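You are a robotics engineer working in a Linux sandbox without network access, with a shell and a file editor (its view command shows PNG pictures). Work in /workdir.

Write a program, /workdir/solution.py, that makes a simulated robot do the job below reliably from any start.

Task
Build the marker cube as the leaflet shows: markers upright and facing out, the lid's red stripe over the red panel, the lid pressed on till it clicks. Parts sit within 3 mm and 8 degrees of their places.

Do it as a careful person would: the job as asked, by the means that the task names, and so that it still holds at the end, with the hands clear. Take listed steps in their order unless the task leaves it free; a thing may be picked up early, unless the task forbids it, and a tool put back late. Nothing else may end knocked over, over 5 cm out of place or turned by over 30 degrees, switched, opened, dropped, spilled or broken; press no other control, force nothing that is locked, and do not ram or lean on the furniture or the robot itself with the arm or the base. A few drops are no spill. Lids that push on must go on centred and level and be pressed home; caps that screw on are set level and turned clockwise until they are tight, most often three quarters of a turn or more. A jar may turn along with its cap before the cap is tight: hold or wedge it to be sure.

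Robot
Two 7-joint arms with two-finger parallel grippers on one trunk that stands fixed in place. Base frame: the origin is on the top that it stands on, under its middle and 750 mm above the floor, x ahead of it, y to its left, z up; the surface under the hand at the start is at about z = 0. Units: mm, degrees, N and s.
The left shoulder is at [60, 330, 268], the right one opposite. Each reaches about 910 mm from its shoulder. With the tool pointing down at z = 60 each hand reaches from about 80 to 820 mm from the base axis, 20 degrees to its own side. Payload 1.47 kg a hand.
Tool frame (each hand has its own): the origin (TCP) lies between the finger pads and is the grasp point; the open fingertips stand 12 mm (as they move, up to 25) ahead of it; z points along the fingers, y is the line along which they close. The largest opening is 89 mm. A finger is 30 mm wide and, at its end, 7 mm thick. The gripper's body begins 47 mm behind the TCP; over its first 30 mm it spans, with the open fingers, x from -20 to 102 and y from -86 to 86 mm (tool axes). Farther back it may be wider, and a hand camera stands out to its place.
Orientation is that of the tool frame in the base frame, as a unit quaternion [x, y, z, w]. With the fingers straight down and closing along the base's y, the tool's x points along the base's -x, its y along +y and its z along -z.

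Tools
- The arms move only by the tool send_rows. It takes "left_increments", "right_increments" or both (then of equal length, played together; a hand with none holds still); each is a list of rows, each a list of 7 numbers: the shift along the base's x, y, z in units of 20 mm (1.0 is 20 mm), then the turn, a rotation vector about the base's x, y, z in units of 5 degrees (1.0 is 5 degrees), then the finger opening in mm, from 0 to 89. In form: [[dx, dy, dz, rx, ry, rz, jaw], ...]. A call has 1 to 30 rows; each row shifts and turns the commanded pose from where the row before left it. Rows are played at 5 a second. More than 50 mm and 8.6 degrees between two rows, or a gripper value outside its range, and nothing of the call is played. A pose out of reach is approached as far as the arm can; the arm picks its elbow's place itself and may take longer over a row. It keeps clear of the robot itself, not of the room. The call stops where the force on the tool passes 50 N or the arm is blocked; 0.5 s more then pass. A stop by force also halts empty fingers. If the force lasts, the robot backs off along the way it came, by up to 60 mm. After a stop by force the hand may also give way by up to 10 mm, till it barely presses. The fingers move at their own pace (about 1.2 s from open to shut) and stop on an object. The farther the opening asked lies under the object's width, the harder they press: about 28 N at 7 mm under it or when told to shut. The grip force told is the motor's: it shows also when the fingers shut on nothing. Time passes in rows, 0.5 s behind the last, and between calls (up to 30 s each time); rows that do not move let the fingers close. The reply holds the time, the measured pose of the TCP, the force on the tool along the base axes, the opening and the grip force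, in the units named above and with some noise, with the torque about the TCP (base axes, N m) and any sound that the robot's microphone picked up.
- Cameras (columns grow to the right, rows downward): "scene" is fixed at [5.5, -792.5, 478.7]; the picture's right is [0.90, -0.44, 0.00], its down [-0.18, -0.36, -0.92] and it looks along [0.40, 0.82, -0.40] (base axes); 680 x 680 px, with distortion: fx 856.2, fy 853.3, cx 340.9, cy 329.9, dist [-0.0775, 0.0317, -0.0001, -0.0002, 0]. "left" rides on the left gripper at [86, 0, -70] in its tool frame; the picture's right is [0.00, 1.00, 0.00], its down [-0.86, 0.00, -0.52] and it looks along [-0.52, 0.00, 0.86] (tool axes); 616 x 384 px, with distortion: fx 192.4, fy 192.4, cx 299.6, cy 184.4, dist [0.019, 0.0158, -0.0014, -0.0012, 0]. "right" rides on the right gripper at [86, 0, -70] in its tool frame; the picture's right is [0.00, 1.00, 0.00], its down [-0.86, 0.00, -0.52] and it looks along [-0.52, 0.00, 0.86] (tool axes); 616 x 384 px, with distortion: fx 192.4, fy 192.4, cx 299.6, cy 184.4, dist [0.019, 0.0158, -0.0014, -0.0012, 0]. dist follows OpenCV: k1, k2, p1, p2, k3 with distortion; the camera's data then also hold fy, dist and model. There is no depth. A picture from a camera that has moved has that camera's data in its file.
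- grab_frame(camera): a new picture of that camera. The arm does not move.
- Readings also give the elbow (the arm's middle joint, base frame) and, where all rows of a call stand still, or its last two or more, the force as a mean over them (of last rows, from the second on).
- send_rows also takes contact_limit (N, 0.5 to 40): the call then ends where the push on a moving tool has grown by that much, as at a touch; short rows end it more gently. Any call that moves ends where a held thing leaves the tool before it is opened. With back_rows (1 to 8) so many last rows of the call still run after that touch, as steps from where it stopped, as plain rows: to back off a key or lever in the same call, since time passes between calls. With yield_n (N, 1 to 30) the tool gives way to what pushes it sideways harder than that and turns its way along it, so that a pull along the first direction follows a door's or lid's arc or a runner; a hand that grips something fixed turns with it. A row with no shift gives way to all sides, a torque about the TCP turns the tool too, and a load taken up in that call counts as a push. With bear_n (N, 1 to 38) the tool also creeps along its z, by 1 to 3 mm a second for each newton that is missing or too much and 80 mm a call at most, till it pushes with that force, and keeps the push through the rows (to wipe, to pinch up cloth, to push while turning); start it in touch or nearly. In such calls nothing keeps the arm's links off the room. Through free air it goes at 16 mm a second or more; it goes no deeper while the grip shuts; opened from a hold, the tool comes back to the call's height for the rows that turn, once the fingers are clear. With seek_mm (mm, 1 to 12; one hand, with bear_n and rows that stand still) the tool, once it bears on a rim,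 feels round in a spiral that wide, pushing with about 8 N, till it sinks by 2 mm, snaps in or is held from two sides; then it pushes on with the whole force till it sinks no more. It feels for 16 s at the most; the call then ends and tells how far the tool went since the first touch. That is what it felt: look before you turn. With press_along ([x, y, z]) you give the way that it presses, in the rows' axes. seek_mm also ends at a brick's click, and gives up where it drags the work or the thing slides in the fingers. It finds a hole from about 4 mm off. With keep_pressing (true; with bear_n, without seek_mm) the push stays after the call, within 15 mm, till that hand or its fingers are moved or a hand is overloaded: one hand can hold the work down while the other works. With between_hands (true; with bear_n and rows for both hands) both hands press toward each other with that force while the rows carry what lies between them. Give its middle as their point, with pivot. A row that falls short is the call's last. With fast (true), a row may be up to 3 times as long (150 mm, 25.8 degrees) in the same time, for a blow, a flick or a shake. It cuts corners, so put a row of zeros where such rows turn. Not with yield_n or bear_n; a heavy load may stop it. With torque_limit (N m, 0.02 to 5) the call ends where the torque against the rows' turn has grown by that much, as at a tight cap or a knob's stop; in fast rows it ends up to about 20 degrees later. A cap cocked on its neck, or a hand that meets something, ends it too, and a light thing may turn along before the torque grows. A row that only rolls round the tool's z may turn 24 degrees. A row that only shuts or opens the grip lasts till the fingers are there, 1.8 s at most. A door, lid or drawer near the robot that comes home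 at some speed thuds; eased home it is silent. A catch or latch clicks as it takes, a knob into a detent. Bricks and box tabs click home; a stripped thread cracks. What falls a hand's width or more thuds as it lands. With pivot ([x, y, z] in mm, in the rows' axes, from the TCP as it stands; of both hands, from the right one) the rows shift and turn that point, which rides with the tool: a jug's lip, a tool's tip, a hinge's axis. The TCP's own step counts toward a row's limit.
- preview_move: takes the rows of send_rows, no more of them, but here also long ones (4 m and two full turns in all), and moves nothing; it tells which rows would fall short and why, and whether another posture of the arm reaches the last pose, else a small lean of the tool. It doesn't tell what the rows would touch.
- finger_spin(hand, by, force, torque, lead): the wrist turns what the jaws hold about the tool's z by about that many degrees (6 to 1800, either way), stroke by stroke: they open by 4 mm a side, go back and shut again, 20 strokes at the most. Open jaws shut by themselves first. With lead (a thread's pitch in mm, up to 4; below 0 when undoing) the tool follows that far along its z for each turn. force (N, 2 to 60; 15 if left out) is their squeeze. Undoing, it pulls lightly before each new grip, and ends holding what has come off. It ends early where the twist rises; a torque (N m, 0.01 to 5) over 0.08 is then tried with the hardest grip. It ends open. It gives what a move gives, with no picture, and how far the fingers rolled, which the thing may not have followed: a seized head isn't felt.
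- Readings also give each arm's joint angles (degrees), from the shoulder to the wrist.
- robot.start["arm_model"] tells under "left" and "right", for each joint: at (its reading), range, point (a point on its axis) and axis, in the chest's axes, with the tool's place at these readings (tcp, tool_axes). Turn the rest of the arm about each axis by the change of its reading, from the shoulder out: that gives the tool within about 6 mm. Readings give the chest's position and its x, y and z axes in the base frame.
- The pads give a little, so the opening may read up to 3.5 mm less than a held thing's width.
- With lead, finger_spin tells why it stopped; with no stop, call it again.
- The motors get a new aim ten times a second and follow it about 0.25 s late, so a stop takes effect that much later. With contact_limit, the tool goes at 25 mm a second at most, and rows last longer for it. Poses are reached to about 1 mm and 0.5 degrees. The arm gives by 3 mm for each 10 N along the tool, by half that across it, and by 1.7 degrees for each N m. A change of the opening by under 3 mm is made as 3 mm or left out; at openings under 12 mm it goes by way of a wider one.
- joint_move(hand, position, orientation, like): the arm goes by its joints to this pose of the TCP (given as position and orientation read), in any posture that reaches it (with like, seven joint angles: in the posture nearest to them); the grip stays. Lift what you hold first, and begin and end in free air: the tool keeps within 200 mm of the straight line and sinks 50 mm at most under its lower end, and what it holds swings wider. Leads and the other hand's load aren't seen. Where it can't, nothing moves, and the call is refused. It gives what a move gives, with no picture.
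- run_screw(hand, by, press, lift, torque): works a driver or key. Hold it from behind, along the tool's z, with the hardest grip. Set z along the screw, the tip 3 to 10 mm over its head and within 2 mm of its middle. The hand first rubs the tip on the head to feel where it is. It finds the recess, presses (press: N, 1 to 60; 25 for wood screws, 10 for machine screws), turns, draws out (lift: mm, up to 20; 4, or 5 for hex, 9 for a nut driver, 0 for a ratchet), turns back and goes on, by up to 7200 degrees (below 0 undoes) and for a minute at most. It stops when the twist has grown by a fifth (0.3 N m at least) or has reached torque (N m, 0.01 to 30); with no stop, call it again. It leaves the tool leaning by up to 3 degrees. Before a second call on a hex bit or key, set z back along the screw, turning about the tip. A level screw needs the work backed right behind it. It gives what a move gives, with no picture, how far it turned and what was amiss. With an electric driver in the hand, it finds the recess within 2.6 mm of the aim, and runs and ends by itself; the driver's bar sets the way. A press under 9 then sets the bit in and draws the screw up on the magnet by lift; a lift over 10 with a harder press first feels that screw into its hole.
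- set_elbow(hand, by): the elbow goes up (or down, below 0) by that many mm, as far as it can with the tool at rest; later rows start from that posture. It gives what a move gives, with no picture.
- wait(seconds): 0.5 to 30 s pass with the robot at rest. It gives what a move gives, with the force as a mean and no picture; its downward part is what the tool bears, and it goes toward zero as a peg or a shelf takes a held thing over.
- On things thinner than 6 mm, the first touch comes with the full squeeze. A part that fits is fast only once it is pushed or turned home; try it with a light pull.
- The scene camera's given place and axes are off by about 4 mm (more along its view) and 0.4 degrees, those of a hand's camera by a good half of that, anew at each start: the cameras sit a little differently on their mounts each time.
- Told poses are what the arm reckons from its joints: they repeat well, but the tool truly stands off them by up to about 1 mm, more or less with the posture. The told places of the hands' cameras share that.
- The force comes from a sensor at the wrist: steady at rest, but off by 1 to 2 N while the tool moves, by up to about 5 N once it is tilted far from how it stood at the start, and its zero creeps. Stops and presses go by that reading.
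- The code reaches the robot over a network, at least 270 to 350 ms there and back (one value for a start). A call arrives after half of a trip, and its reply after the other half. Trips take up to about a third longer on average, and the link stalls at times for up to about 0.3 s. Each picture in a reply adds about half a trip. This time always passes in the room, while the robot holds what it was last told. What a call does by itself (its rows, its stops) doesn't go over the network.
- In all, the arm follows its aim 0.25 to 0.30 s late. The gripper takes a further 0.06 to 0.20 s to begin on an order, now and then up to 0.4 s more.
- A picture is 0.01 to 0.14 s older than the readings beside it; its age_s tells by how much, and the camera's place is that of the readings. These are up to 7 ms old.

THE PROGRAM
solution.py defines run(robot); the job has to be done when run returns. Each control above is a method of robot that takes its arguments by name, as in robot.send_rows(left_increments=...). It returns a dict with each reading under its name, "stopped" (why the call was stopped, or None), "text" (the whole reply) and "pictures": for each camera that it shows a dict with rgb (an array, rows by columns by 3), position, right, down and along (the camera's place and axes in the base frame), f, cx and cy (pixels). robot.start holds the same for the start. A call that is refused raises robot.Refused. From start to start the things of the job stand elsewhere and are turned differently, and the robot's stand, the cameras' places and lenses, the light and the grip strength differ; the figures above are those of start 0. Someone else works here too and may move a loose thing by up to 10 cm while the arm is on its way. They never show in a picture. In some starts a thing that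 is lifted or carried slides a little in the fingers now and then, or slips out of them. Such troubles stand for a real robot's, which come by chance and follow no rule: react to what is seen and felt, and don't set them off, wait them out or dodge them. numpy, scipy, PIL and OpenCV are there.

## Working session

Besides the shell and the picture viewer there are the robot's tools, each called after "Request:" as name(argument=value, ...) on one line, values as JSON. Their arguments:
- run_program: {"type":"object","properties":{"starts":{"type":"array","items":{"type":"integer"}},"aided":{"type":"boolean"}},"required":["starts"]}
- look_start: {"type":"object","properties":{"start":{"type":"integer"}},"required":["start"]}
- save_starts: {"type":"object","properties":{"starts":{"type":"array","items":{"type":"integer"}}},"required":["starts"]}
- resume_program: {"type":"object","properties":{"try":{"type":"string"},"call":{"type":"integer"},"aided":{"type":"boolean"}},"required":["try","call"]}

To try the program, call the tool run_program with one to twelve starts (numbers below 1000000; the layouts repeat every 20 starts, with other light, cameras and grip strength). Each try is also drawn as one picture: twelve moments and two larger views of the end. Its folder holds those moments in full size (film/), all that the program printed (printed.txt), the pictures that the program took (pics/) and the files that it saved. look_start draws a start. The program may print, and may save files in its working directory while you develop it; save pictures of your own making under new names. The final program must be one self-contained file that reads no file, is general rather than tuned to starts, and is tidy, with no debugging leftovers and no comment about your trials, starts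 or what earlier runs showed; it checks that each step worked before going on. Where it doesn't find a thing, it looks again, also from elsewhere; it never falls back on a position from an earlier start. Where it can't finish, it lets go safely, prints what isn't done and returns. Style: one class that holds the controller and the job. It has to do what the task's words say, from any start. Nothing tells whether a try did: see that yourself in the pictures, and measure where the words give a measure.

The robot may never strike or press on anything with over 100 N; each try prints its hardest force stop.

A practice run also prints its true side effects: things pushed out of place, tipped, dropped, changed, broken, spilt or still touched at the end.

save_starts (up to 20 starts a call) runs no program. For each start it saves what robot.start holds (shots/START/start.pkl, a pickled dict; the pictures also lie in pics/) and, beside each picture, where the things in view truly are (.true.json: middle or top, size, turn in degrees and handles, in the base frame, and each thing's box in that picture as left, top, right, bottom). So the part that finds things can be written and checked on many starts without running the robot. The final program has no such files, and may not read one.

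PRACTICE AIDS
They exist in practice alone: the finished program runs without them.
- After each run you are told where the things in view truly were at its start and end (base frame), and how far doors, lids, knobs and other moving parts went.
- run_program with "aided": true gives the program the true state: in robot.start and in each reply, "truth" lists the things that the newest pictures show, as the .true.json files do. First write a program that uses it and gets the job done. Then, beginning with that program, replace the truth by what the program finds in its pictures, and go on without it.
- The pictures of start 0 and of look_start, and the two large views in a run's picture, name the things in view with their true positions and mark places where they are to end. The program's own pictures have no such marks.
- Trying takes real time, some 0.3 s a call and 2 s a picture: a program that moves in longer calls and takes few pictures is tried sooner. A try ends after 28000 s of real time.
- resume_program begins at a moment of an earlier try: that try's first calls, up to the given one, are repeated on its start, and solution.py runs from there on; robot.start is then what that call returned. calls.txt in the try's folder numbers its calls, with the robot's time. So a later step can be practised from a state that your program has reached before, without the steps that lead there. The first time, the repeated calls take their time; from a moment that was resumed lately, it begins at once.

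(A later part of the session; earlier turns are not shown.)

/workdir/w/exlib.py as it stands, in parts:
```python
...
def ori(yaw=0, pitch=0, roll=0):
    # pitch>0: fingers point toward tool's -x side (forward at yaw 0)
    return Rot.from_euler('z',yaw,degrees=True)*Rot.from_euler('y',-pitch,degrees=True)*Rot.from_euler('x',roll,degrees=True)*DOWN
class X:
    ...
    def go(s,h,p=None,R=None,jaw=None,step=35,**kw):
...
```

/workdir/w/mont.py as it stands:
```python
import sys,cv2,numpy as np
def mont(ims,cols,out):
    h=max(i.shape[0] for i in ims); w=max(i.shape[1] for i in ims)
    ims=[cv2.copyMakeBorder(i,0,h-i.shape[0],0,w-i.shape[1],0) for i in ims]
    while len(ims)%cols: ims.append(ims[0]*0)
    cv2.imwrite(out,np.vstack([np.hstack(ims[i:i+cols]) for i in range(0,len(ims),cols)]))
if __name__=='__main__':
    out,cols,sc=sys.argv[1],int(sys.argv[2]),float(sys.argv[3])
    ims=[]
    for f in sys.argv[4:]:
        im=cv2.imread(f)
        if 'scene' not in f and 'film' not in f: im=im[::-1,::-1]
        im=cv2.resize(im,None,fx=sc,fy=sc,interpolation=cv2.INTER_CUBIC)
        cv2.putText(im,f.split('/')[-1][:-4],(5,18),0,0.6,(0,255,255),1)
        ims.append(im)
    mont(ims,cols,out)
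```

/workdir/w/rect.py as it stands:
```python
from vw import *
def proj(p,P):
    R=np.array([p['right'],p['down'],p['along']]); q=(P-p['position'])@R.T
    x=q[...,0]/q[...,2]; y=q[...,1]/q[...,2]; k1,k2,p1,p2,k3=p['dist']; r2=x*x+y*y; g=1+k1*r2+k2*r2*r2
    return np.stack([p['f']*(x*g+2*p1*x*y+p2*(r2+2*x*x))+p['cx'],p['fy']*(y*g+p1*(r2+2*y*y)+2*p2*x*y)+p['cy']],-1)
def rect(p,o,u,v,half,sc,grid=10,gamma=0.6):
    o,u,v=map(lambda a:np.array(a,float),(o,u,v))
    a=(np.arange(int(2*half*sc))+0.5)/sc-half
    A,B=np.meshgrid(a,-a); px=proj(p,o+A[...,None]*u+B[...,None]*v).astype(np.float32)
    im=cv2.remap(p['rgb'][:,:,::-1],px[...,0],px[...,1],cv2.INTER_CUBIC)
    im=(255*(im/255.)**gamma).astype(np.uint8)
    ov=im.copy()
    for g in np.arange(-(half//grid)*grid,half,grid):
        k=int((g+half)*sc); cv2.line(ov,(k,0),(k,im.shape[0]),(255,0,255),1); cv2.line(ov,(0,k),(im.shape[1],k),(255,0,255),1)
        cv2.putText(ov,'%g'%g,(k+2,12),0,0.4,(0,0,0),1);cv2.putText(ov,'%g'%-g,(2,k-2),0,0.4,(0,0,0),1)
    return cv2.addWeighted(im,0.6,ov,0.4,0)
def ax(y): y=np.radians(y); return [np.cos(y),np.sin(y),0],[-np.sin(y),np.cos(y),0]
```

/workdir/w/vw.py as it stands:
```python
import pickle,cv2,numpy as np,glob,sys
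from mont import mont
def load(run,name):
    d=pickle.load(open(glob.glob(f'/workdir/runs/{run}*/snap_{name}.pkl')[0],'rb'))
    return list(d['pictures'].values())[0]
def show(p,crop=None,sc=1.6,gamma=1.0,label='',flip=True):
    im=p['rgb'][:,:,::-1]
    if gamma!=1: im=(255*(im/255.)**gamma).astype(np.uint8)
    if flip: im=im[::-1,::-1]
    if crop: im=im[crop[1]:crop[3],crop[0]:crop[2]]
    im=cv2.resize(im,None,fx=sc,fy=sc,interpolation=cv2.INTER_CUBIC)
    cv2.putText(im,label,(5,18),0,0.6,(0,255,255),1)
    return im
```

Request:
run_program(starts=[0,3,6,9,14,15,25,50], aided=true)

```text
start 0: the program ran to its end; ended at 54 s after 43 calls; force stops 0; side effects: none; picture: runs/004_start0/film.png
truly, at the start (base frame, mm): cube base middle [295.0, 31.0, 51.0], turned 144.0 degrees; brass weight middle [371.0, 292.0, 28.0], turned -125.0 degrees; brass weight middle [340.0, 448.0, 11.0], turned 172.0 degrees; corner post middle [329.0, 386.0, 48.0], turned -98.0 degrees; corner post middle [321.0, 330.0, 48.0], turned -98.0 degrees; corner post middle [313.0, 275.0, 48.0], turned -98.0 degrees; corner post middle [305.0, 220.0, 48.0], turned -98.0 degrees; red marker panel middle [320.0, -308.0, 45.0], turned -90.0 degrees; blue marker panel middle [210.0, -308.0, 45.0], turned -90.0 degrees; green marker panel middle [375.0, -308.0, 45.0], turned -90.0 degrees; yellow marker panel middle [265.0, -308.0, 45.0], turned -90.0 degrees; cube lid middle [258.0, -161.0, 19.0], turned -1.0 degrees; leaflet middle [525.0, 50.0, 133.0], turned -90.0 degrees; kitting board middle [290.0, -240.0, 11.0], turned -90.0 degrees; kitting board middle [257.0, 311.0, 10.0], turned -98.0 degrees; small white box middle [481.0, 451.0, 34.0],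 turned -90.0 degrees
truly, at the end (base frame, mm): cube base middle [295.0, 31.0, 51.0], turned 144.0 degrees; brass weight middle [371.0, 292.0, 28.0], turned -125.0 degrees; brass weight middle [340.0, 448.0, 11.0], turned 172.0 degrees; steel weight middle [157.0, 207.0, 28.0], turned -179.0 degrees; corner post middle [329.0, 386.0, 48.0], turned -98.0 degrees; corner post middle [321.0, 330.0, 48.0], turned -98.0 degrees; corner post middle [313.0, 275.0, 48.0], turned -98.0 degrees; corner post middle [305.0, 220.0, 48.0], turned -98.0 degrees; red marker panel middle [320.0, -308.0, 45.0], turned -90.0 degrees; blue marker panel middle [210.0, -308.0, 45.0], turned -90.0 degrees; green marker panel middle [375.0, -308.0, 45.0], turned -90.0 degrees; yellow marker panel middle [265.0, -308.0, 45.0], turned -90.0 degrees; cube lid middle [258.0, -161.0, 19.0], turned -1.0 degrees; leaflet middle [525.0, 50.0, 133.0], turned -90.0 degrees; kitting board middle [290.0, -240.0, 11.0], turned -90.0 degrees; small white box middle [481.0, 451.0, 34.0], turned -90.0 degrees
truly, parts that move: mailer box lid turns from 0 (shut) to 125 (open) degrees: -0 at the start, -0 to -0 on the way, -0 at the end
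nd would fall short': "row 2 (row 2: the arm would meet the robot's body; short by 79.0 mm and 0.0 degrees; no clear posture reaches the last pose from here; it does with the tool turned by [-29.0, 7.0, 0.0] degrees about the base axes)", 'truth': [{'name': 'cube base', 'centre': [295.0, 31.0, 51.0], 'size': [110.0, 110.0, 102.0], 'yaw': 144.0, 'tilt': 0, 'foot_top_z': [0.0, 102.0]}, {'name': 'brass weight', 'centre': [371.0, 292.0, 28.0], 'size': [22.0, 22.0, 40.0], 'yaw': -125.0, 'tilt': 0, 'foot_top_z': [8.0, 48.0]}, {'name': 'brass weight', 'centre': [340.0, 448.0, 11.0], 'size': [22.0, 22.0, 40.0], 'yaw': 172.0, 'tilt': 90, 'foot_top_z': [-4.0, 26.0]}, {'name': 'steel weight', 'centre': [157.0, 207.0, 28.0], 'size': [22.0, 22.0, 40.0], 'yaw': -179.0, 'tilt': 0, 'foot_top_z': [8.0, 48.0]}, {'name': 'corner post', 'centre': [329.0, 386.0, 48.0], 'size': [18.0, 18.0, 80.0], 'yaw': -98.0, 'tilt': 0, 'foot_top_z': [8.0, 88.0]}, {'name': 'corner post', 'centre': [321.0, 330.0, 48.0], 'size': [18.0, 18.0, 80.0], 'yaw': -98.0, 'tilt': 0, 'foot_top_z': [8.0, 88.0]}, {'name': 'corner post', 'centre': [313.0, 275.0, 48.0], 'size': [18.0, 18.0, 80.0], 'yaw': -98.0, 'tilt': 0, 'foot_top_z': [8.0, 88.0]}, {'name': 'corner post', 'centre': [305.0, 220.0, 48.0], 'size': [18.0, 18.0, 80.0], 'yaw': -98.0, 'tilt': 0, 'foot_top_z': [8.0, 88.0]}, {'name': 'red marker panel', 'centre': [320.0, -308.0, 45.0], 'size': [82.0, 4.0, 74.0], 'yaw': -90.0, 'tilt': 0, 'foot_top_z': [8.0, 82.0]}, {'name': 'blue marker panel', 'centre': [210.0, -308.0, 45.0], 'size': [82.0, 4.0, 74.0], 'yaw': -90.0, 'tilt': 0, 'foot_top_z': [8.0, 82.0]}, {'name': 'green marker panel', 'centre': [375.0, -308.0, 45.0], 'size': [82.0, 4.0, 74.0], 'yaw': -90.0, 'tilt': 0, 'foot_top_z': [8.0, 82.0]}, {'name': 'yellow marker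 panel', 'centre': [265.0, -308.0, 45.0], 'size': [82.0, 4.0, 74.0], 'yaw': -90.0, 'tilt': 0, 'foot_top_z': [8.0, 82.0]}, {'name': 'cube lid', 'centre': [258.0, -161.0, 19.0], 'size': [110.0, 110.0, 21.0], 'yaw': -1.0, 'tilt': 0, 'foot_top_z': [8.0, 29.0]}, {'name': 'leaflet', 'centre': [525.0, 50.0, 133.0], 'size': [420.0, 193.0, 265.0], 'yaw': -90.0, 'tilt': 0, 'foot_top_z': [0.0, 265.0]}, {'name': 'kitting board', 'centre': [290.0, -240.0, 11.0], 'size': [240.0, 240.0, 22.0], 'yaw': -90.0, 'tilt': 0, 'foot_top_z': [0.0, 22.0]}, {'name': 'small white box', 'centre': [481.0, 451.0, 34.0], 'size': [68.0, 68.0, 68.0], 'yaw': -90.0, 'tilt': 0, 'foot_top_z': [0.0, 68.0]}], 'pictures': {}}

start 3: the program ran to its end; ended at 30 s after 17 calls; force stops 0; side effects: none; picture: runs/004_start3/film.png
truly, at the start (base frame, mm): cube base middle [320.0, 174.0, 51.0], turned -82.0 degrees; brass weight middle [373.0, 306.0, 20.0], turned -104.0 degrees; brass weight middle [325.0, 586.0, 11.0], turned -176.0 degrees; steel weight middle [214.0, 394.0, 28.0], turned 132.0 degrees; corner post middle [350.0, 524.0, 48.0], turned -90.0 degrees; corner post middle [350.0, 468.0, 48.0], turned -90.0 degrees; corner post middle [350.0, 412.0, 48.0], turned -90.0 degrees; corner post middle [350.0, 356.0, 48.0], turned -90.0 degrees; red marker panel middle [320.0, -208.0, 45.0], turned -90.0 degrees; green marker panel middle [375.0, -208.0, 45.0], turned -90.0 degrees; yellow marker panel middle [265.0, -208.0, 45.0], turned -90.0 degrees; cube lid middle [301.0, -5.0, 17.0], turned -117.0 degrees; leaflet middle [525.0, 150.0, 133.0], turned -90.0 degrees; small white box middle [481.0, 551.0, 34.0], turned -90.0 degrees; mailer box lid middle [740.0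, 53.0, 75.0], turned to -0.0 degrees (shut 0.0, open 125.0); kitting board middle [290.0, 440.0, 10.0], turned -90.0 degrees
truly, at the end (base frame, mm): cube base middle [320.0, 174.0, 51.0], turned -82.0 degrees; brass weight middle [373.0, 306.0, 20.0], turned -104.0 degrees; brass weight middle [325.0, 586.0, 11.0], turned -176.0 degrees; steel weight middle [214.0, 394.0, 28.0], turned 132.0 degrees; corner post middle [350.0, 524.0, 48.0], turned -90.0 degrees; corner post middle [350.0, 468.0, 48.0], turned -90.0 degrees; corner post middle [350.0, 412.0, 48.0], turned -90.0 degrees; corner post middle [350.0, 356.0, 48.0], turned -90.0 degrees; red marker panel middle [320.0, -208.0, 45.0], turned -90.0 degrees; blue marker panel middle [210.0, -208.0, 45.0], turned -90.0 degrees; green marker panel middle [375.0, -208.0, 45.0], turned -90.0 degrees; yellow marker panel middle [265.0, -208.0, 45.0], turned -90.0 degrees; cube lid middle [301.0, -5.0, 17.0], turned -117.0 degrees; kitting board middle [290.0, -140.0, 11.0], turned -90.0 degrees; test lamp switch middle [417.0, -411.0, 30.0], turned to 7.0 degrees (shut -7.0, open 7.0); violet test lamp middle [436.0, -386.0, 42.0], turned 142.0 degrees
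truly, parts that move: mailer box lid turns from 0 (shut) to 125 (open) degrees: -0 at the start, -0 to -0 on the way, -0 at the end; test lamp switch turns from -7 (shut) to 7 (open) degrees: 7 at the start, 7 to 7 on the way, 7 at the end
left 1.2 [357.9 509.6 340. ] got [357.2 509.7 340.6] ae 0.1 F [0.3, 0.1, -0.1] o 88.7 0.1  J [-34 -26   2 123   1  82 148]
right 2.5 [491.6   7.7 340. ] got [491.    7.9 339.6] ae 0.0 F [-0.4, 0.1, -0.1] o 88.7 0.0  J [  20   15   22   81   -6   85 -138]
jm left 8.4 [330.0, 399.9, 299.6] [-12.4, -40.0, -1.4, 139.5, -1.1, 80.5, -103.1] None [-14.534455080540122, -20.0, 0.0, 130.0, 0.0, 70.0, -104.53445508054013] 3.7
jm right 10.7 [330.2, -330.3, 299.7] [1.2, -42.0, -0.9, 140.6, -0.6, 81.2, -89.3] None [0.0, -20.0, 0.0, 130.0, 0.0, 70.0, -90.0] 5.4
snap L0
snap R0
left 13.7 [330. 250. 220.] got [330.  249.5 220.6] ae 0.2 F [0.1, 0.0, 0.2] o 88.7 0.0  J [ -3 -40  17 151  11  68 -84]
snap L1
left 16.8 [300. 420. 220.] got [299.4 420.7 219.6] ae 0.3 F [0.1, -0.2, -0.2] o 88.7 0.1  J [-29 -45   7 155   6  70 -56]
snap L2
left 19.8 [350. 420. 300.] got [349.7 419.  300. ] ae 0.6 F [0.2, 0.4, -0.4] o 88.7 0.0  J [ -15  -35   -2  136   -1   78 -107]
right 22.9 [ 330. -100.  220.] got [ 331.2 -101.2  220. ] ae 0.3 F [-0.2, 0.0, -0.1] o 88.7 0.0  J [ 20 -23  18 140   8  62 -87]
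snap R1
right 25.9 [330.  50. 220.] got [329.5  50.9 220. ] ae 0.6 F [0.1, 0.0, 0.1] o 88.7 0.0  J [  30    0   24  118    0   62 -126]
snap R2
right 29.7 [ 250. -300.  180.] got [ 250.1 -300.   179.7] ae 0.5 F [-0.6, -0.2, 0.1] o 88.7 0.0  J [  14  -74    3  174   -4   72 -134]
snap R3

start 6: the program ran to its end; ended at 31 s after 17 calls; force stops 0; side effects: none; picture: runs/004_start6/film.png
truly, at the start (base frame, mm): cube base middle [318.0, 156.0, 51.0], turned 124.0 degrees; brass weight middle [254.0, 310.0, 28.0], turned 68.0 degrees; brass weight middle [246.0, 444.0, 28.0], turned -108.0 degrees; steel weight middle [162.0, 296.0, 28.0], turned -102.0 degrees; corner post middle [345.0, 480.0, 48.0], turned -93.0 degrees; corner post middle [342.0, 424.0, 48.0], turned -93.0 degrees; corner post middle [339.0, 368.0, 48.0], turned -93.0 degrees; corner post middle [336.0, 312.0, 48.0], turned -93.0 degrees; red marker panel middle [320.0, -258.0, 45.0], turned -90.0 degrees; blue marker panel middle [210.0, -258.0, 45.0], turned -90.0 degrees; green marker panel middle [375.0, -258.0, 45.0], turned -90.0 degrees; yellow marker panel middle [265.0, -258.0, 45.0], turned -90.0 degrees; cube lid middle [317.0, -74.0, 19.0], turned -40.0 degrees; leaflet middle [525.0, 100.0, 133.0], turned -90.0 degrees; small white box middle [481.0, 501.0, 34.0], turned -90.0 degrees; kitting board middle [281.0, 399.0, 10.0], turned -93.0 degrees
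truly, at the end (base frame, mm): cube base middle [318.0, 156.0, 51.0], turned 124.0 degrees; brass weight middle [254.0, 310.0, 28.0], turned 68.0 degrees; brass weight middle [246.0, 444.0, 28.0], turned -108.0 degrees; steel weight middle [162.0, 296.0, 28.0], turned -102.0 degrees; corner post middle [345.0, 480.0, 48.0], turned -93.0 degrees; corner post middle [342.0, 424.0, 48.0], turned -93.0 degrees; corner post middle [339.0, 368.0, 48.0], turned -93.0 degrees; corner post middle [336.0, 312.0, 48.0], turned -93.0 degrees; red marker panel middle [320.0, -258.0, 45.0], turned -90.0 degrees; blue marker panel middle [210.0, -258.0, 45.0], turned -90.0 degrees; green marker panel middle [375.0, -258.0, 45.0], turned -90.0 degrees; yellow marker panel middle [265.0, -258.0, 45.0], turned -90.0 degrees; cube lid middle [317.0, -74.0, 19.0], turned -40.0 degrees; kitting board middle [290.0, -190.0, 11.0], turned -90.0 degrees; test lamp switch middle [417.0, -461.0, 30.0], turned to 7.0 degrees (shut -7.0, open 7.0); violet test lamp middle [436.0, -436.0, 42.0], turned 142.0 degrees
truly, parts that move: test lamp switch turns from -7 (shut) to 7 (open) degrees: 7 at the start, 7 to 7 on the way, 7 at the end
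left 1.1 [396.7 428.3 340. ] got [396.7 428.5 340. ] ae 0.1 F [-0.1, 0.0, 0.1] o 89.0 0.0  J [-30 -25  11 122   5  82 159]
right 2.3 [432.1  27.5 340. ] got [432.4  27.  339.3] ae 0.2 F [0.0, 0.2, -0.1] o 89.0 0.1  J [  37    7    8   90   -1   83 -135]
jm left 8.6 [329.8, 399.9, 300.0] [-12.4, -40.1, -1.5, 139.4, -1.0, 80.5, -103.4] None [-14.534455080540122, -20.0, 0.0, 130.0, 0.0, 70.0, -104.53445508054013] 4.5
jm right 11.5 [330.6, -329.7, 300.1] [1.4, -41.7, -0.8, 140.3, -0.8, 81.4, -89.2] None [0.0, -20.0, 0.0, 130.0, 0.0, 70.0, -90.0] 2.0
snap L0
snap R0
left 14.5 [330. 250. 220.] got [330.3 249.7 219.9] ae 0.5 F [-0.4, -0.2, 0.1] o 89.0 0.2  J [ -3 -40  17 151  12  68 -85]
snap L1
left 17.6 [300. 420. 220.] got [299.7 421.  220.1] ae 0.4 F [0.1, 0.3, 0.8] o 89.0 0.0  J [-30 -45   8 155   6  70 -56]
snap L2
left 20.6 [350. 420. 300.] got [350.5 419.4 299.6] ae 0.2 F [0.0, -0.2, 0.2] o 89.0 0.0  J [ -14  -35   -2  136   -2   78 -106]
right 23.7 [ 330. -100.  220.] got [ 329.4 -101.1  219.8] ae 0.5 F [0.3, 0.2, 0.2] o 89.0 0.0  J [ 20 -23  18 140   8  62 -86]
snap R1
right 26.7 [330.  50. 220.] got [330.5  50.2 220.4] ae 0.6 F [0.2, 0.2, 0.0] o 89.0 0.1  J [  31    0   24  118    0   62 -126]
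snap R2
right 30.6 [ 250. -300.  180.] got [ 249.2 -299.6  179.2] ae 0.6 F [-0.2, -0.3, 0.4] o 89.0 0.0  J [  14  -74    2  174   -4   72 -134]
snap R3

start 9: the program ran to its end; ended at 30 s after 17 calls; force stops 0; side effects: none; picture: runs/004_start9/film.png
truly, at the start (base frame, mm): cube base middle [313.0, -95.0, 51.0], turned 179.0 degrees; brass weight middle [438.0, 266.0, 28.0], turned -48.0 degrees; brass weight middle [377.0, 393.0, 11.0], turned -2.0 degrees; steel weight middle [181.0, 137.0, 11.0], turned -90.0 degrees; corner post middle [400.0, 324.0, 48.0], turned -90.0 degrees; corner post middle [400.0, 268.0, 48.0], turned -90.0 degrees; corner post middle [400.0, 212.0, 48.0], turned -90.0 degrees; corner post middle [400.0, 156.0, 48.0], turned -90.0 degrees; red marker panel middle [370.0, -408.0, 45.0], turned -90.0 degrees; blue marker panel middle [260.0, -408.0, 45.0], turned -90.0 degrees; green marker panel middle [425.0, -408.0, 45.0], turned -90.0 degrees; yellow marker panel middle [315.0, -408.0, 45.0], turned -90.0 degrees; cube lid middle [298.0, -277.0, 19.0], turned 41.0 degrees; leaflet middle [575.0, -50.0, 133.0], turned -90.0 degrees; kitting board middle [340.0, -340.0, 11.0], turned -90.0 degrees; kitting board middle [340.0, 240.0, 10.0], turned -90.0 degrees
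truly, at the end (base frame, mm): cube base middle [313.0, -95.0, 51.0], turned 179.0 degrees; brass weight middle [377.0, 393.0, 11.0], turned -2.0 degrees; steel weight middle [181.0, 137.0, 11.0], turned -90.0 degrees; corner post middle [400.0, 324.0, 48.0], turned -90.0 degrees; corner post middle [400.0, 268.0, 48.0], turned -90.0 degrees; red marker panel middle [370.0, -408.0, 45.0], turned -90.0 degrees; blue marker panel middle [260.0, -408.0, 45.0], turned -90.0 degrees; green marker panel middle [425.0, -408.0, 45.0], turned -90.0 degrees; yellow marker panel middle [315.0, -408.0, 45.0], turned -90.0 degrees; cube lid middle [298.0, -277.0, 19.0], turned 41.0 degrees; kitting board middle [340.0, -340.0, 11.0], turned -90.0 degrees; small white box middle [531.0, 351.0, 34.0], turned -90.0 degrees; kitting board middle [340.0, 240.0, 10.0], turned -90.0 degrees; table scale tare button middle [244.0, 620.0, 19.0], slid to -0.0 (shut 0.0, open 2.0); table scale middle [330.0, 675.0, 9.0], turned -90.0 degrees; violet test lamp middle [486.0, -586.0, 42.0], turned 142.0 degrees
truly, parts that move: table scale tare button slides from 0 (shut) to 2 (open) mm: -0 at the start, -0 to -0 on the way, -0 at the end
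left 1.0 [357.6  56.  340. ] got [358.1  56.  339.8] ae 0.2 F [0.1, -0.2, 0.2] o 88.7 0.0  J [  36  -14    6  114    2   81 -139]
right 2.1 [ 368.7 -355.9  340. ] got [ 368.4 -355.1  340.1] ae 0.3 F [0.1, 0.0, 0.0] o 88.7 0.1  J [-92 -67  44 124  43 110 125]
jm left 4.3 [329.5, 400.3, 300.0] [-12.9, -40.1, -1.4, 139.4, -0.8, 80.5, -103.6] None [-14.534455080540122, -20.0, 0.0, 130.0, 0.0, 70.0, -104.53445508054013] 1.4
jm right 9.6 [329.6, -329.9, 300.3] [1.2, -41.9, -0.8, 140.4, -0.6, 81.5, -89.4] None [0.0, -20.0, 0.0, 130.0, 0.0, 70.0, -90.0] 3.8
snap L0
snap R0
left 12.6 [330. 250. 220.] got [329.5 249.9 219.2] ae 0.3 F [-0.3, 0.3, 0.0] o 88.7 0.0  J [ -3 -40  17 151  12  68 -84]
snap L1
left 15.9 [300. 420. 220.] got [300.5 420.7 220.9] ae 0.1 F [0.0, 0.0, 0.1] o 88.7 0.1  J [-30 -45   7 155   6  70 -56]
snap L2
left 18.9 [350. 420. 300.] got [350.3 419.3 300.4] ae 0.1 F [-0.2, 0.1, 0.0] o 88.7 0.0  J [ -14  -35   -3  136   -1   78 -106]
right 22.1 [ 330. -100.  220.] got [ 331.  -100.7  219.4] ae 0.2 F [-0.1, -0.1, -0.1] o 88.7 0.1  J [ 20 -23  18 140   8  62 -87]
snap R1
right 25.2 [330.  50. 220.] got [330.4  50.6 220.5] ae 0.5 F [0.4, 0.3, 0.2] o 88.7 0.0  J [  30    0   24  118    0   62 -126]
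snap R2
right 29.1 [ 250. -300.  180.] got [ 250.  -300.9  179.5] ae 0.4 F [0.2, 0.0, -0.1] o 88.7 0.2  J [  14  -73    3  174   -5   72 -133]
snap R3

start 14: the program ran to its end; ended at 26 s after 17 calls; force stops 0; side effects: none; picture: runs/004_start14/film.png
truly, at the start (base frame, mm): cube base middle [311.0, -26.0, 51.0], turned 112.0 degrees; brass weight middle [345.0, 311.0, 28.0], turned -86.0 degrees; brass weight middle [444.0, 414.0, 28.0], turned 72.0 degrees; steel weight middle [178.0, 254.0, 11.0], turned -92.0 degrees; corner post middle [385.0, 423.0, 48.0], turned -88.0 degrees; corner post middle [386.0, 368.0, 48.0], turned -88.0 degrees; corner post middle [388.0, 312.0, 48.0], turned -88.0 degrees; corner post middle [390.0, 256.0, 48.0], turned -88.0 degrees; red marker panel middle [370.0, -308.0, 45.0], turned -90.0 degrees; blue marker panel middle [260.0, -308.0, 45.0], turned -90.0 degrees; green marker panel middle [425.0, -308.0, 45.0], turned -90.0 degrees; yellow marker panel middle [315.0, -308.0, 45.0], turned -90.0 degrees; cube lid middle [400.0, -174.0, 19.0], turned 3.0 degrees; leaflet middle [575.0, 50.0, 133.0], turned -90.0 degrees; kitting board middle [327.0, 338.0, 10.0], turned -88.0 degrees; kitting board middle [340.0, -240.0, 11.0], turned -90.0 degrees
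truly, at the end (base frame, mm): cube base middle [311.0, -26.0, 51.0], turned 112.0 degrees; brass weight middle [345.0, 311.0, 28.0], turned -86.0 degrees; brass weight middle [444.0, 414.0, 28.0], turned 72.0 degrees; steel weight middle [178.0, 254.0, 11.0], turned -92.0 degrees; corner post middle [385.0, 423.0, 48.0], turned -88.0 degrees; corner post middle [386.0, 368.0, 48.0], turned -88.0 degrees; corner post middle [388.0, 312.0, 48.0], turned -88.0 degrees; corner post middle [390.0, 256.0, 48.0], turned -88.0 degrees; red marker panel middle [370.0, -308.0, 45.0], turned -90.0 degrees; blue marker panel middle [260.0, -308.0, 45.0], turned -90.0 degrees; green marker panel middle [425.0, -308.0, 45.0], turned -90.0 degrees; yellow marker panel middle [315.0, -308.0, 45.0], turned -90.0 degrees; cube lid middle [400.0, -174.0, 19.0], turned 3.0 degrees; kitting board middle [340.0, -240.0, 11.0], turned -90.0 degrees; kitting board middle [327.0, 338.0, 10.0], turned -88.0 degrees; small white box middle [531.0, 451.0, 34.0], turned -90.0 degrees
left 1.5 [390.6 193.2 340. ] got [390.3 193.1 340.4] ae 0.2 F [-0.3, 0.2, 0.2] o 88.9 0.0  J [  38  -24  -13  122   -5   82 -152]
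right 2.7 [ 391.3 -191.6  340. ] got [ 390.7 -191.9  340.8] ae 0.2 F [-0.1, 0.2, 0.0] o 88.9 0.1  J [  78  -34  -41  120  -22   87 -136]
jm left 4.8 [329.1, 400.5, 299.4] [-12.7, -40.1, -1.5, 139.6, -0.9, 80.5, -103.5] None [-14.534455080540122, -20.0, 0.0, 130.0, 0.0, 70.0, -104.53445508054013] 1.6
jm right 7.4 [329.9, -330.0, 300.0] [1.2, -41.7, -0.9, 140.3, -0.5, 81.5, -89.3] None [0.0, -20.0, 0.0, 130.0, 0.0, 70.0, -90.0] 1.7
snap L0
snap R0
left 10.3 [330. 250. 220.] got [330.1 249.7 220.2] ae 0.1 F [-0.4, 0.2, -0.1] o 88.9 0.2  J [ -3 -40  17 151  12  68 -84]
snap L1
left 13.2 [300. 420. 220.] got [300.2 421.  220. ] ae 0.3 F [-0.3, 0.0, 0.0] o 88.9 0.2  J [-29 -45   7 155   6  70 -56]
snap L2
left 16.1 [350. 420. 300.] got [349.3 419.8 300.5] ae 0.2 F [-0.5, 0.2, 0.1] o 88.9 0.1  J [ -14  -35   -3  136   -2   79 -106]
right 19.2 [ 330. -100.  220.] got [330.3 -99.8 220.1] ae 0.2 F [0.0, -0.1, -0.1] o 88.9 0.1  J [ 20 -23  18 140   8  62 -86]
snap R1
right 22.2 [330.  50. 220.] got [330.6  49.2 219.9] ae 0.5 F [-0.1, 0.1, 0.2] o 88.9 0.0  J [  31    0   24  118    0   62 -125]
snap R2
right 25.9 [ 250. -300.  180.] got [ 249.9 -299.   180.9] ae 0.6 F [-0.3, -0.1, -0.3] o 88.9 0.0  J [  14  -73    3  174   -4   72 -134]
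snap R3

start 15: the program ran to its end; ended at 28 s after 17 calls; force stops 0; side effects: none; picture: runs/004_start15/film.png
truly, at the start (base frame, mm): cube base middle [324.0, 52.0, 51.0], turned 27.0 degrees; brass weight middle [289.0, 357.0, 28.0], turned -156.0 degrees; brass weight middle [285.0, 449.0, 28.0], turned 165.0 degrees; steel weight middle [157.0, 264.0, 20.0], turned -123.0 degrees; corner post middle [400.0, 424.0, 48.0], turned -90.0 degrees; corner post middle [400.0, 368.0, 48.0], turned -90.0 degrees; corner post middle [400.0, 312.0, 48.0], turned -90.0 degrees; corner post middle [400.0, 256.0, 48.0], turned -90.0 degrees; red marker panel middle [370.0, -308.0, 45.0], turned -90.0 degrees; blue marker panel middle [260.0, -308.0, 45.0], turned -90.0 degrees; green marker panel middle [425.0, -308.0, 45.0], turned -90.0 degrees; yellow marker panel middle [315.0, -308.0, 45.0], turned -90.0 degrees; cube lid middle [354.0, -128.0, 19.0], turned 98.0 degrees; leaflet middle [575.0, 50.0, 133.0], turned -90.0 degrees; kitting board middle [340.0, 340.0, 10.0], turned -90.0 degrees; small white box middle [531.0, 451.0, 34.0], turned -90.0 degrees
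truly, at the end (base frame, mm): cube base middle [324.0, 52.0, 51.0], turned 27.0 degrees; brass weight middle [289.0, 357.0, 28.0], turned -156.0 degrees; brass weight middle [285.0, 449.0, 28.0], turned 165.0 degrees; steel weight middle [157.0, 264.0, 20.0], turned -123.0 degrees; corner post middle [400.0, 424.0, 48.0], turned -90.0 degrees; corner post middle [400.0, 368.0, 48.0], turned -90.0 degrees; corner post middle [400.0, 312.0, 48.0], turned -90.0 degrees; corner post middle [400.0, 256.0, 48.0], turned -90.0 degrees; red marker panel middle [370.0, -308.0, 45.0], turned -90.0 degrees; blue marker panel middle [260.0, -308.0, 45.0], turned -90.0 degrees; green marker panel middle [425.0, -308.0, 45.0], turned -90.0 degrees; yellow marker panel middle [315.0, -308.0, 45.0], turned -90.0 degrees; cube lid middle [354.0, -128.0, 19.0], turned 98.0 degrees; kitting board middle [340.0, -240.0, 11.0], turned -90.0 degrees; kitting board middle [340.0, 340.0, 10.0], turned -90.0 degrees; small white box middle [531.0, 451.0, 34.0], turned -90.0 degrees
left 1.4 [384.3 205.5 340. ] got [384.6 205.7 340.4] ae 0.1 F [0.2, 0.1, 0.2] o 88.8 0.1  J [  75  -36  -39  122  -22   87 -137]
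right 2.4 [ 341.9 -122.5  340. ] got [ 341.6 -122.7  340.3] ae 0.1 F [-0.1, 0.0, 0.0] o 88.8 0.1  J [  60  -27  -18  122   -8   83 -135]
jm left 5.2 [329.8, 400.4, 300.4] [-12.8, -40.0, -1.3, 139.3, -0.8, 80.6, -103.6] None [-14.534455080540122, -20.0, 0.0, 130.0, 0.0, 70.0, -104.53445508054013] 2.1
jm right 7.4 [330.0, -330.3, 299.9] [1.3, -41.9, -1.0, 140.5, -0.7, 81.4, -89.1] None [0.0, -20.0, 0.0, 130.0, 0.0, 70.0, -90.0] 2.4
snap L0
snap R0
left 10.3 [330. 250. 220.] got [329.3 249.6 219. ] ae 0.1 F [0.0, 0.0, 0.1] o 88.8 0.1  J [ -3 -40  17 151  12  68 -84]
snap L1
left 13.3 [300. 420. 220.] got [299.9 420.6 220.2] ae 0.2 F [0.0, -0.4, -0.2] o 88.8 0.1  J [-30 -45   8 155   6  70 -56]
snap L2
left 16.2 [350. 420. 300.] got [350.8 419.6 300.5] ae 0.0 F [-0.3, -0.1, -0.2] o 88.8 0.0  J [ -14  -34   -2  136   -1   79 -106]
right 19.2 [ 330. -100.  220.] got [ 329.9 -100.6  220. ] ae 0.4 F [0.3, 0.0, -0.1] o 88.8 0.1  J [ 20 -23  18 140   8  62 -87]
snap R1
right 22.9 [330.  50. 220.] got [330.3  50.2 220.4] ae 0.6 F [0.5, -0.1, 0.1] o 88.8 0.1  J [  31    0   24  118    0   62 -125]
snap R2
right 27.2 [ 250. -300.  180.] got [ 250.4 -298.7  180.5] ae 0.5 F [0.2, 0.2, -0.1] o 88.8 0.0  J [  14  -73    3  174   -4   72 -134]
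snap R3

start 25: the program ran to its end; ended at 26 s after 17 calls; force stops 0; side effects: none; picture: runs/004_start25/film.png
truly, at the start (base frame, mm): cube base middle [344.0, 57.0, 51.0], turned -55.0 degrees; brass weight middle [336.0, 234.0, 28.0], turned 142.0 degrees; brass weight middle [341.0, 431.0, 28.0], turned -99.0 degrees; steel weight middle [172.0, 239.0, 20.0], turned 103.0 degrees; corner post middle [400.0, 424.0, 48.0], turned -90.0 degrees; corner post middle [400.0, 368.0, 48.0], turned -90.0 degrees; corner post middle [400.0, 312.0, 48.0], turned -90.0 degrees; corner post middle [400.0, 256.0, 48.0], turned -90.0 degrees; red marker panel middle [371.0, -316.0, 45.0], turned -88.0 degrees; blue marker panel middle [262.0, -320.0, 45.0], turned -88.0 degrees; green marker panel middle [426.0, -314.0, 45.0], turned -88.0 degrees; yellow marker panel middle [317.0, -318.0, 45.0], turned -88.0 degrees; cube lid middle [392.0, -114.0, 17.0], turned 96.0 degrees; kitting board middle [340.0, 340.0, 10.0], turned -90.0 degrees; leaflet middle [575.0, 50.0, 133.0], turned -90.0 degrees; small white box middle [531.0, 451.0, 34.0], turned -90.0 degrees
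truly, at the end (base frame, mm): cube base middle [344.0, 57.0, 51.0], turned -55.0 degrees; brass weight middle [336.0, 234.0, 28.0], turned 142.0 degrees; brass weight middle [341.0, 431.0, 28.0], turned -99.0 degrees; steel weight middle [172.0, 239.0, 20.0], turned 103.0 degrees; corner post middle [400.0, 424.0, 48.0], turned -90.0 degrees; corner post middle [400.0, 368.0, 48.0], turned -90.0 degrees; corner post middle [400.0, 312.0, 48.0], turned -90.0 degrees; corner post middle [400.0, 256.0, 48.0], turned -90.0 degrees; red marker panel middle [371.0, -316.0, 45.0], turned -88.0 degrees; blue marker panel middle [262.0, -320.0, 45.0], turned -88.0 degrees; green marker panel middle [426.0, -314.0, 45.0], turned -88.0 degrees; yellow marker panel middle [317.0, -318.0, 45.0], turned -88.0 degrees; cube lid middle [392.0, -114.0, 17.0], turned 96.0 degrees; kitting board middle [339.0, -249.0, 11.0], turned -88.0 degrees; kitting board middle [340.0, 340.0, 10.0], turned -90.0 degrees; small white box middle [531.0, 451.0, 34.0], turned -90.0 degrees
left 1.1 [366.5 239.6 340. ] got [365.8 239.5 339.9] ae 0.3 F [-0.1, -0.1, 0.7] o 88.8 0.1  J [  78  -46  -40  125  -27   93 -133]
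right 2.4 [350.6 -91.9 340. ] got [350.2 -92.1 340. ] ae 0.1 F [0.1, 0.2, 0.3] o 88.8 0.0  J [  47  -20   -6  119   -2   81 -139]
jm left 5.4 [330.0, 400.3, 299.7] [-12.7, -39.9, -1.4, 139.4, -0.8, 80.5, -103.6] None [-14.534455080540122, -20.0, 0.0, 130.0, 0.0, 70.0, -104.53445508054013] 1.8
jm right 7.5 [330.3, -330.1, 299.7] [1.2, -41.6, -0.9, 140.3, -0.5, 81.4, -89.4] None [0.0, -20.0, 0.0, 130.0, 0.0, 70.0, -90.0] 2.4
snap L0
snap R0
left 10.4 [330. 250. 220.] got [329.2 249.8 219.9] ae 0.2 F [0.0, -0.5, 0.3] o 88.8 0.0  J [ -3 -40  17 151  12  68 -84]
snap L1
left 13.4 [300. 420. 220.] got [300.9 420.6 219.9] ae 0.2 F [0.3, 0.0, 0.3] o 88.8 0.1  J [-30 -44   8 155   6  70 -56]
snap L2
left 16.3 [350. 420. 300.] got [350.2 419.7 299.5] ae 0.2 F [0.1, 0.0, 0.3] o 88.8 0.0  J [ -14  -35   -3  136   -2   78 -106]
right 18.8 [ 330. -100.  220.] got [ 329.3 -100.2  220. ] ae 0.2 F [0.1, -0.1, 0.1] o 88.8 0.1  J [ 20 -23  19 140   8  62 -86]
snap R1
right 21.8 [330.  50. 220.] got [329.7  49.8 219.4] ae 0.0 F [-0.1, -0.2, -0.5] o 88.8 0.1  J [  31    0   24  119    0   62 -126]
snap R2
right 25.4 [ 250. -300.  180.] got [ 250.1 -299.9  180.3] ae 0.7 F [0.2, -0.4, 0.0] o 88.8 0.1  J [  14  -74    3  174   -4   72 -134]
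snap R3

start 50: the program ran to its end; ended at 27 s after 17 calls; force stops 0; side effects: none; picture: runs/004_start50/film.png
truly, at the start (base frame, mm): cube base middle [363.0, 27.0, 51.0], turned -83.0 degrees; brass weight middle [437.0, 275.0, 28.0], turned 14.0 degrees; brass weight middle [343.0, 474.0, 20.0], turned 106.0 degrees; steel weight middle [265.0, 206.0, 20.0], turned 25.0 degrees; corner post middle [400.0, 424.0, 48.0], turned -90.0 degrees; corner post middle [400.0, 368.0, 48.0], turned -90.0 degrees; corner post middle [400.0, 312.0, 48.0], turned -90.0 degrees; corner post middle [400.0, 256.0, 48.0], turned -90.0 degrees; red marker panel middle [370.0, -308.0, 45.0], turned -90.0 degrees; blue marker panel middle [260.0, -308.0, 45.0], turned -90.0 degrees; green marker panel middle [425.0, -308.0, 45.0], turned -90.0 degrees; yellow marker panel middle [315.0, -308.0, 45.0], turned -90.0 degrees; cube lid middle [391.0, -118.0, 18.0], turned -177.0 degrees; leaflet middle [575.0, 50.0, 133.0], turned -90.0 degrees; kitting board middle [340.0, -240.0, 11.0], turned -90.0 degrees; kitting board middle [340.0, 340.0, 10.0], turned -90.0 degrees
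truly, at the end (base frame, mm): cube base middle [363.0, 27.0, 51.0], turned -83.0 degrees; brass weight middle [437.0, 275.0, 28.0], turned 14.0 degrees; brass weight middle [343.0, 474.0, 20.0], turned 106.0 degrees; steel weight middle [265.0, 206.0, 20.0], turned 25.0 degrees; corner post middle [400.0, 424.0, 48.0], turned -90.0 degrees; corner post middle [400.0, 368.0, 48.0], turned -90.0 degrees; corner post middle [400.0, 312.0, 48.0], turned -90.0 degrees; corner post middle [400.0, 256.0, 48.0], turned -90.0 degrees; red marker panel middle [370.0, -308.0, 45.0], turned -90.0 degrees; blue marker panel middle [260.0, -308.0, 45.0], turned -90.0 degrees; green marker panel middle [425.0, -308.0, 45.0], turned -90.0 degrees; yellow marker panel middle [315.0, -308.0, 45.0], turned -90.0 degrees; cube lid middle [391.0, -118.0, 18.0], turned -177.0 degrees; kitting board middle [340.0, -240.0, 11.0], turned -90.0 degrees; kitting board middle [340.0, 340.0, 10.0], turned -90.0 degrees; small white box middle [531.0, 451.0, 34.0], turned -90.0 degrees
left 1.2 [367.6 236.7 340. ] got [367.3 237.4 340. ] ae 0.2 F [0.1, 0.1, 0.4] o 88.8 0.0  J [  36  -32  -14  127   -8   84 -155]
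right 2.7 [ 418.1 -115.9  340. ] got [ 417.7 -116.   339.9] ae 0.2 F [-0.1, -0.2, 0.0] o 88.8 0.1  J [  32  -12   -1  112    0   80 -149]
jm left 4.8 [329.8, 400.4, 300.3] [-12.7, -39.8, -1.4, 139.2, -1.0, 80.8, -103.3] None [-14.534455080540122, -20.0, 0.0, 130.0, 0.0, 70.0, -104.53445508054013] 1.3
jm right 7.1 [329.4, -330.3, 299.8] [1.4, -41.9, -1.0, 140.5, -0.7, 81.5, -89.2] None [0.0, -20.0, 0.0, 130.0, 0.0, 70.0, -90.0] 1.7
snap L0
snap R0
left 10.1 [330. 250. 220.] got [330.1 249.8 219.5] ae 0.2 F [0.3, -0.3, 0.7] o 88.8 0.0  J [ -3 -40  17 151  12  68 -84]
snap L1
left 13.1 [300. 420. 220.] got [299.4 420.7 220.1] ae 0.3 F [0.1, -0.4, 0.0] o 88.8 0.2  J [-30 -45   7 155   6  70 -56]
snap L2
left 16.1 [350. 420. 300.] got [350.  420.  300.5] ae 0.2 F [-0.4, 0.0, 0.5] o 88.8 0.1  J [ -14  -35   -2  136   -1   78 -106]
right 19.3 [ 330. -100.  220.] got [ 329.9 -101.   220.8] ae 0.4 F [0.0, -0.1, -0.2] o 88.8 0.0  J [ 20 -23  18 140   8  62 -86]
snap R1
right 22.3 [330.  50. 220.] got [330.6  50.  219.8] ae 0.6 F [0.2, 0.0, 0.2] o 88.8 0.1  J [  31    0   24  118    0   62 -126]
snap R2
right 26.1 [ 250. -300.  180.] got [ 250.4 -299.1  179.4] ae 0.4 F [-0.2, 0.3, -0.1] o 88.8 0.1  J [  15  -73    3  174   -5   72 -133]
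snap R3
```

```bash
cd /workdir
sed -n '15,80p' runs/004_start0/printed.txt | grep -v -E "^(left|chest)" | cut -c1-330
```

```text
snap R2
right 24.8 [ 250. -300.  180.] got [ 250.2 -300.6  180.3] ae 0.3 F [0.1, -0.1, -0.5] o 88.8 0.0  J [  14  -73    3  174   -4   72 -134]
snap R3
right 27.7 [330. -50. 220.] got [330.5 -49.8 220.1] ae 0.5 F [0.0, -0.2, -0.2] o 88.8 0.0  J [ 12 -17  31 133  10  62 -82]
time: 28.9
right_position: [330.9, -49.8, 220.4]
right_orientation: [0.499, 0.866, -0.002, -0.001]
right_ft_force: [0.0, -0.2, -0.1]
right_torque: [0.03, 0.01, 0.0]
right_opening: 88.8
right_grasp_force: 0.2
right_joint angles: [12.3, -17.1, 31.2, 133.2, 10.0, 62.2, -82.5]
right_elbow: [12.0, -313.0, 561.2]
right hand out of reach, approached as far as the arm can: row 1
[0.3, 0, 0, 0, 0, 0] [330.9, -49.8, 220.4] [-0.14  0.21  0.1 ]
[0.3, 0, 0, 0, 0, 0] [331.8, -50.6, 220.3] [-0.14  0.21  0.1 ]
[0.3, 0, 0, 0, 0, 0] [331.8, -50.5, 220.4] [-0.14  0.21  0.1 ]
[0.3, 0, 0, 0, 0, 0] [331.8, -50.5, 220.3] [-0.14  0.21  0.1 ]
[-0.3, 0, 0, 0, 0, 0] [331.8, -50.5, 220.4] [-0.14  0.21  0.1 ]
[-0.3, 0, 0, 0, 0, 0] [331.8, -50.5, 220.4] [-0.14  0.21  0.1 ]
[-0.3, 0, 0, 0, 0, 0] [331.0, -49.8, 220.2] [-0.14  0.21  0.1 ]
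[-0.3, 0, 0, 0, 0, 0] [331.1, -49.9, 220.2] [-0.14  0.21  0.1 ]
[0, 1, 0, 0, 0, 0] [331.4, -49.2, 220.0] [-0.14  0.21 -0.  ]
[0, 1, 0, 0, 0, 0] [330.4, -48.6, 220.3] [-0.14  0.21  0.1 ]
[0, 1, 0, 0, 0, 0] [330.8, -47.7, 220.1] [-0.14  0.21  0.1 ]
[0, -1, 0, 0, 0, 0] [330.8, -47.7, 220.2] [-0.14  0.21  0.1 ]
[0, -1, 0, 0, 0, 0] [330.9, -49.2, 220.3] [-0.14  0.21  0.1 ]
[0, 0, 0, 0.3, 0, 0] [330.9, -49.3, 220.1] [0.31 0.08 0.1 ]
[0, 0, 0, 0.3, 0, 0] [330.9, -49.3, 220.1] [0.31 0.08 0.1 ]
[0, 0, 0, 0.3, 0, 0] [330.8, -49.4, 219.9] [ 0.81 -0.2   0.16]
[0, 0, 0, 0, 0, 0.3] [330.8, -49.4, 220.1] [ 0.81 -0.2   0.16]
[0, 0, 0, 0, 0, 0.3] [331.0, -49.7, 221.1] [ 0.71 -0.15  0.67]
[0, 0, 0, 0, 0, 0.3] [331.0, -49.7, 221.0] [ 0.71 -0.15  1.08]
[0, 0, -5, 0, 0, 0] [330.6, -49.3, 216.0] [ 0.71 -0.15  1.08]
[0, 0, -5, 0, 0, 0] [330.5, -48.9, 210.5] [ 0.71 -0.15  1.08]
[0, 0, -5, 0, 0, 0] [330.4, -48.9, 205.4] [ 0.71 -0.15  1.08]
[0, 0, 0, 0, 0, 0] [330.5, -49.0, 205.8] [ 0.71 -0.15  1.08]
{'stopped': None, 'text': "right hand would fall short: row 2 (row 2: the arm would meet the robot's body; short by 79.0 mm and 0.0 degrees; no clear posture reaches the last pose from here; it does with the tool turned by [-29.0, 7.0, 0.0] degrees about the base axes)", 'right hand would fall short': "row 2 (row 2: the arm woul
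```

```bash
cd /workdir; cat > w/e4.py <<'E'
def run(robot):
    import sys; sys.stdout=open('log.txt','w')
    x=X(robot)
    x.go('right',[330,-50,220],ori(-60))
    out=[]; cmd=np.zeros(6)
    def st(d,tag,n=1,**kw):
        nonlocal cmd
        d=np.array(d,float)
        r=robot.send_rows(right_increments=[[*map(float,d[:3]/20),*map(float,d[3:]/5),89]]*n,**kw); cmd=cmd+d*n
        out.append((tag,cmd.copy(),np.array(r['right_position']),(Rot.from_quat(r['right_orientation'])*ori(-60).inv()).as_rotvec(degrees=True),r['time']))
    for i in range(25): st([.2,0,0,0,0,0],'x+')
    for i in range(25): st([-.2,0,0,0,0,0],'x-')
    for i in range(12): st([0,0,-2,0,0,0],'z')
    for i in range(12): st([0,0,2,0,0,0],'zc',contact_limit=5)
    for i in range(6): st([0,0,-2,0,0,0],'zy',yield_n=3)
    for i in range(6): st([0.3,0,0,0,0,0],'xy',yield_n=3)
    for i in range(6): st([0,0,10,0,0,0],'up'); st([0,0,-10,0,0,0],'dn')
    for i in range(12): st([0,0,0,0,0,.15],'rz')
    pickle.dump(out,open('fine.pkl','wb')); sys.stdout.flush()
E
cat w/exlib.py w/e4.py > solution.py
```

```text
(no output)
```

Request:
run_program(starts=[1], aided=true)

```text
start 1: the program ran to its end; ended at 126 s after 111 calls; force stops 0; side effects: none; picture: runs/005_start1/film.png
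truly, at the start (base frame, mm): cube base middle [283.0, -71.0, 51.0], turned 93.0 degrees; brass weight middle [354.0, 236.0, 28.0], turned -71.0 degrees; brass weight middle [319.0, 295.0, 28.0], turned -126.0 degrees; steel weight middle [226.0, 175.0, 28.0], turned -67.0 degrees; corner post middle [400.0, 374.0, 48.0], turned -90.0 degrees; corner post middle [400.0, 318.0, 48.0], turned -90.0 degrees; corner post middle [400.0, 262.0, 48.0], turned -90.0 degrees; corner post middle [400.0, 206.0, 48.0], turned -90.0 degrees; red marker panel middle [370.0, -358.0, 45.0], turned -90.0 degrees; blue marker panel middle [260.0, -358.0, 45.0], turned -90.0 degrees; green marker panel middle [425.0, -358.0, 45.0], turned -90.0 degrees; yellow marker panel middle [315.0, -358.0, 45.0], turned -90.0 degrees; cube lid middle [308.0, -215.0, 19.0], turned -19.0 degrees; leaflet middle [575.0, 0.0, 133.0], turned -90.0 degrees; kitting board middle [340.0, -290.0, 11.0], turned -90.0 degrees; kitting board middle [340.0, 290.0, 10.0], turned -90.0 degrees
truly, at the end (base frame, mm): cube base middle [283.0, -71.0, 51.0], turned 93.0 degrees; brass weight middle [354.0, 236.0, 28.0], turned -71.0 degrees; brass weight middle [319.0, 295.0, 28.0], turned -126.0 degrees; steel weight middle [226.0, 175.0, 28.0], turned -67.0 degrees; corner post middle [400.0, 374.0, 48.0], turned -90.0 degrees; corner post middle [400.0, 318.0, 48.0], turned -90.0 degrees; corner post middle [400.0, 262.0, 48.0], turned -90.0 degrees; corner post middle [400.0, 206.0, 48.0], turned -90.0 degrees; red marker panel middle [370.0, -358.0, 45.0], turned -90.0 degrees; blue marker panel middle [260.0, -358.0, 45.0], turned -90.0 degrees; green marker panel middle [425.0, -358.0, 45.0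], turned -90.0 degrees; yellow marker panel middle [315.0, -358.0, 45.0], turned -90.0 degrees; cube lid middle [308.0, -215.0, 19.0], turned -19.0 degrees; leaflet middle [575.0, 0.0, 133.0], turned -90.0 degrees; kitting board middle [340.0, -290.0, 11.0], turned -90.0 degrees; kitting board middle [340.0, 290.0, 10.0], turned -90.0 degrees
```

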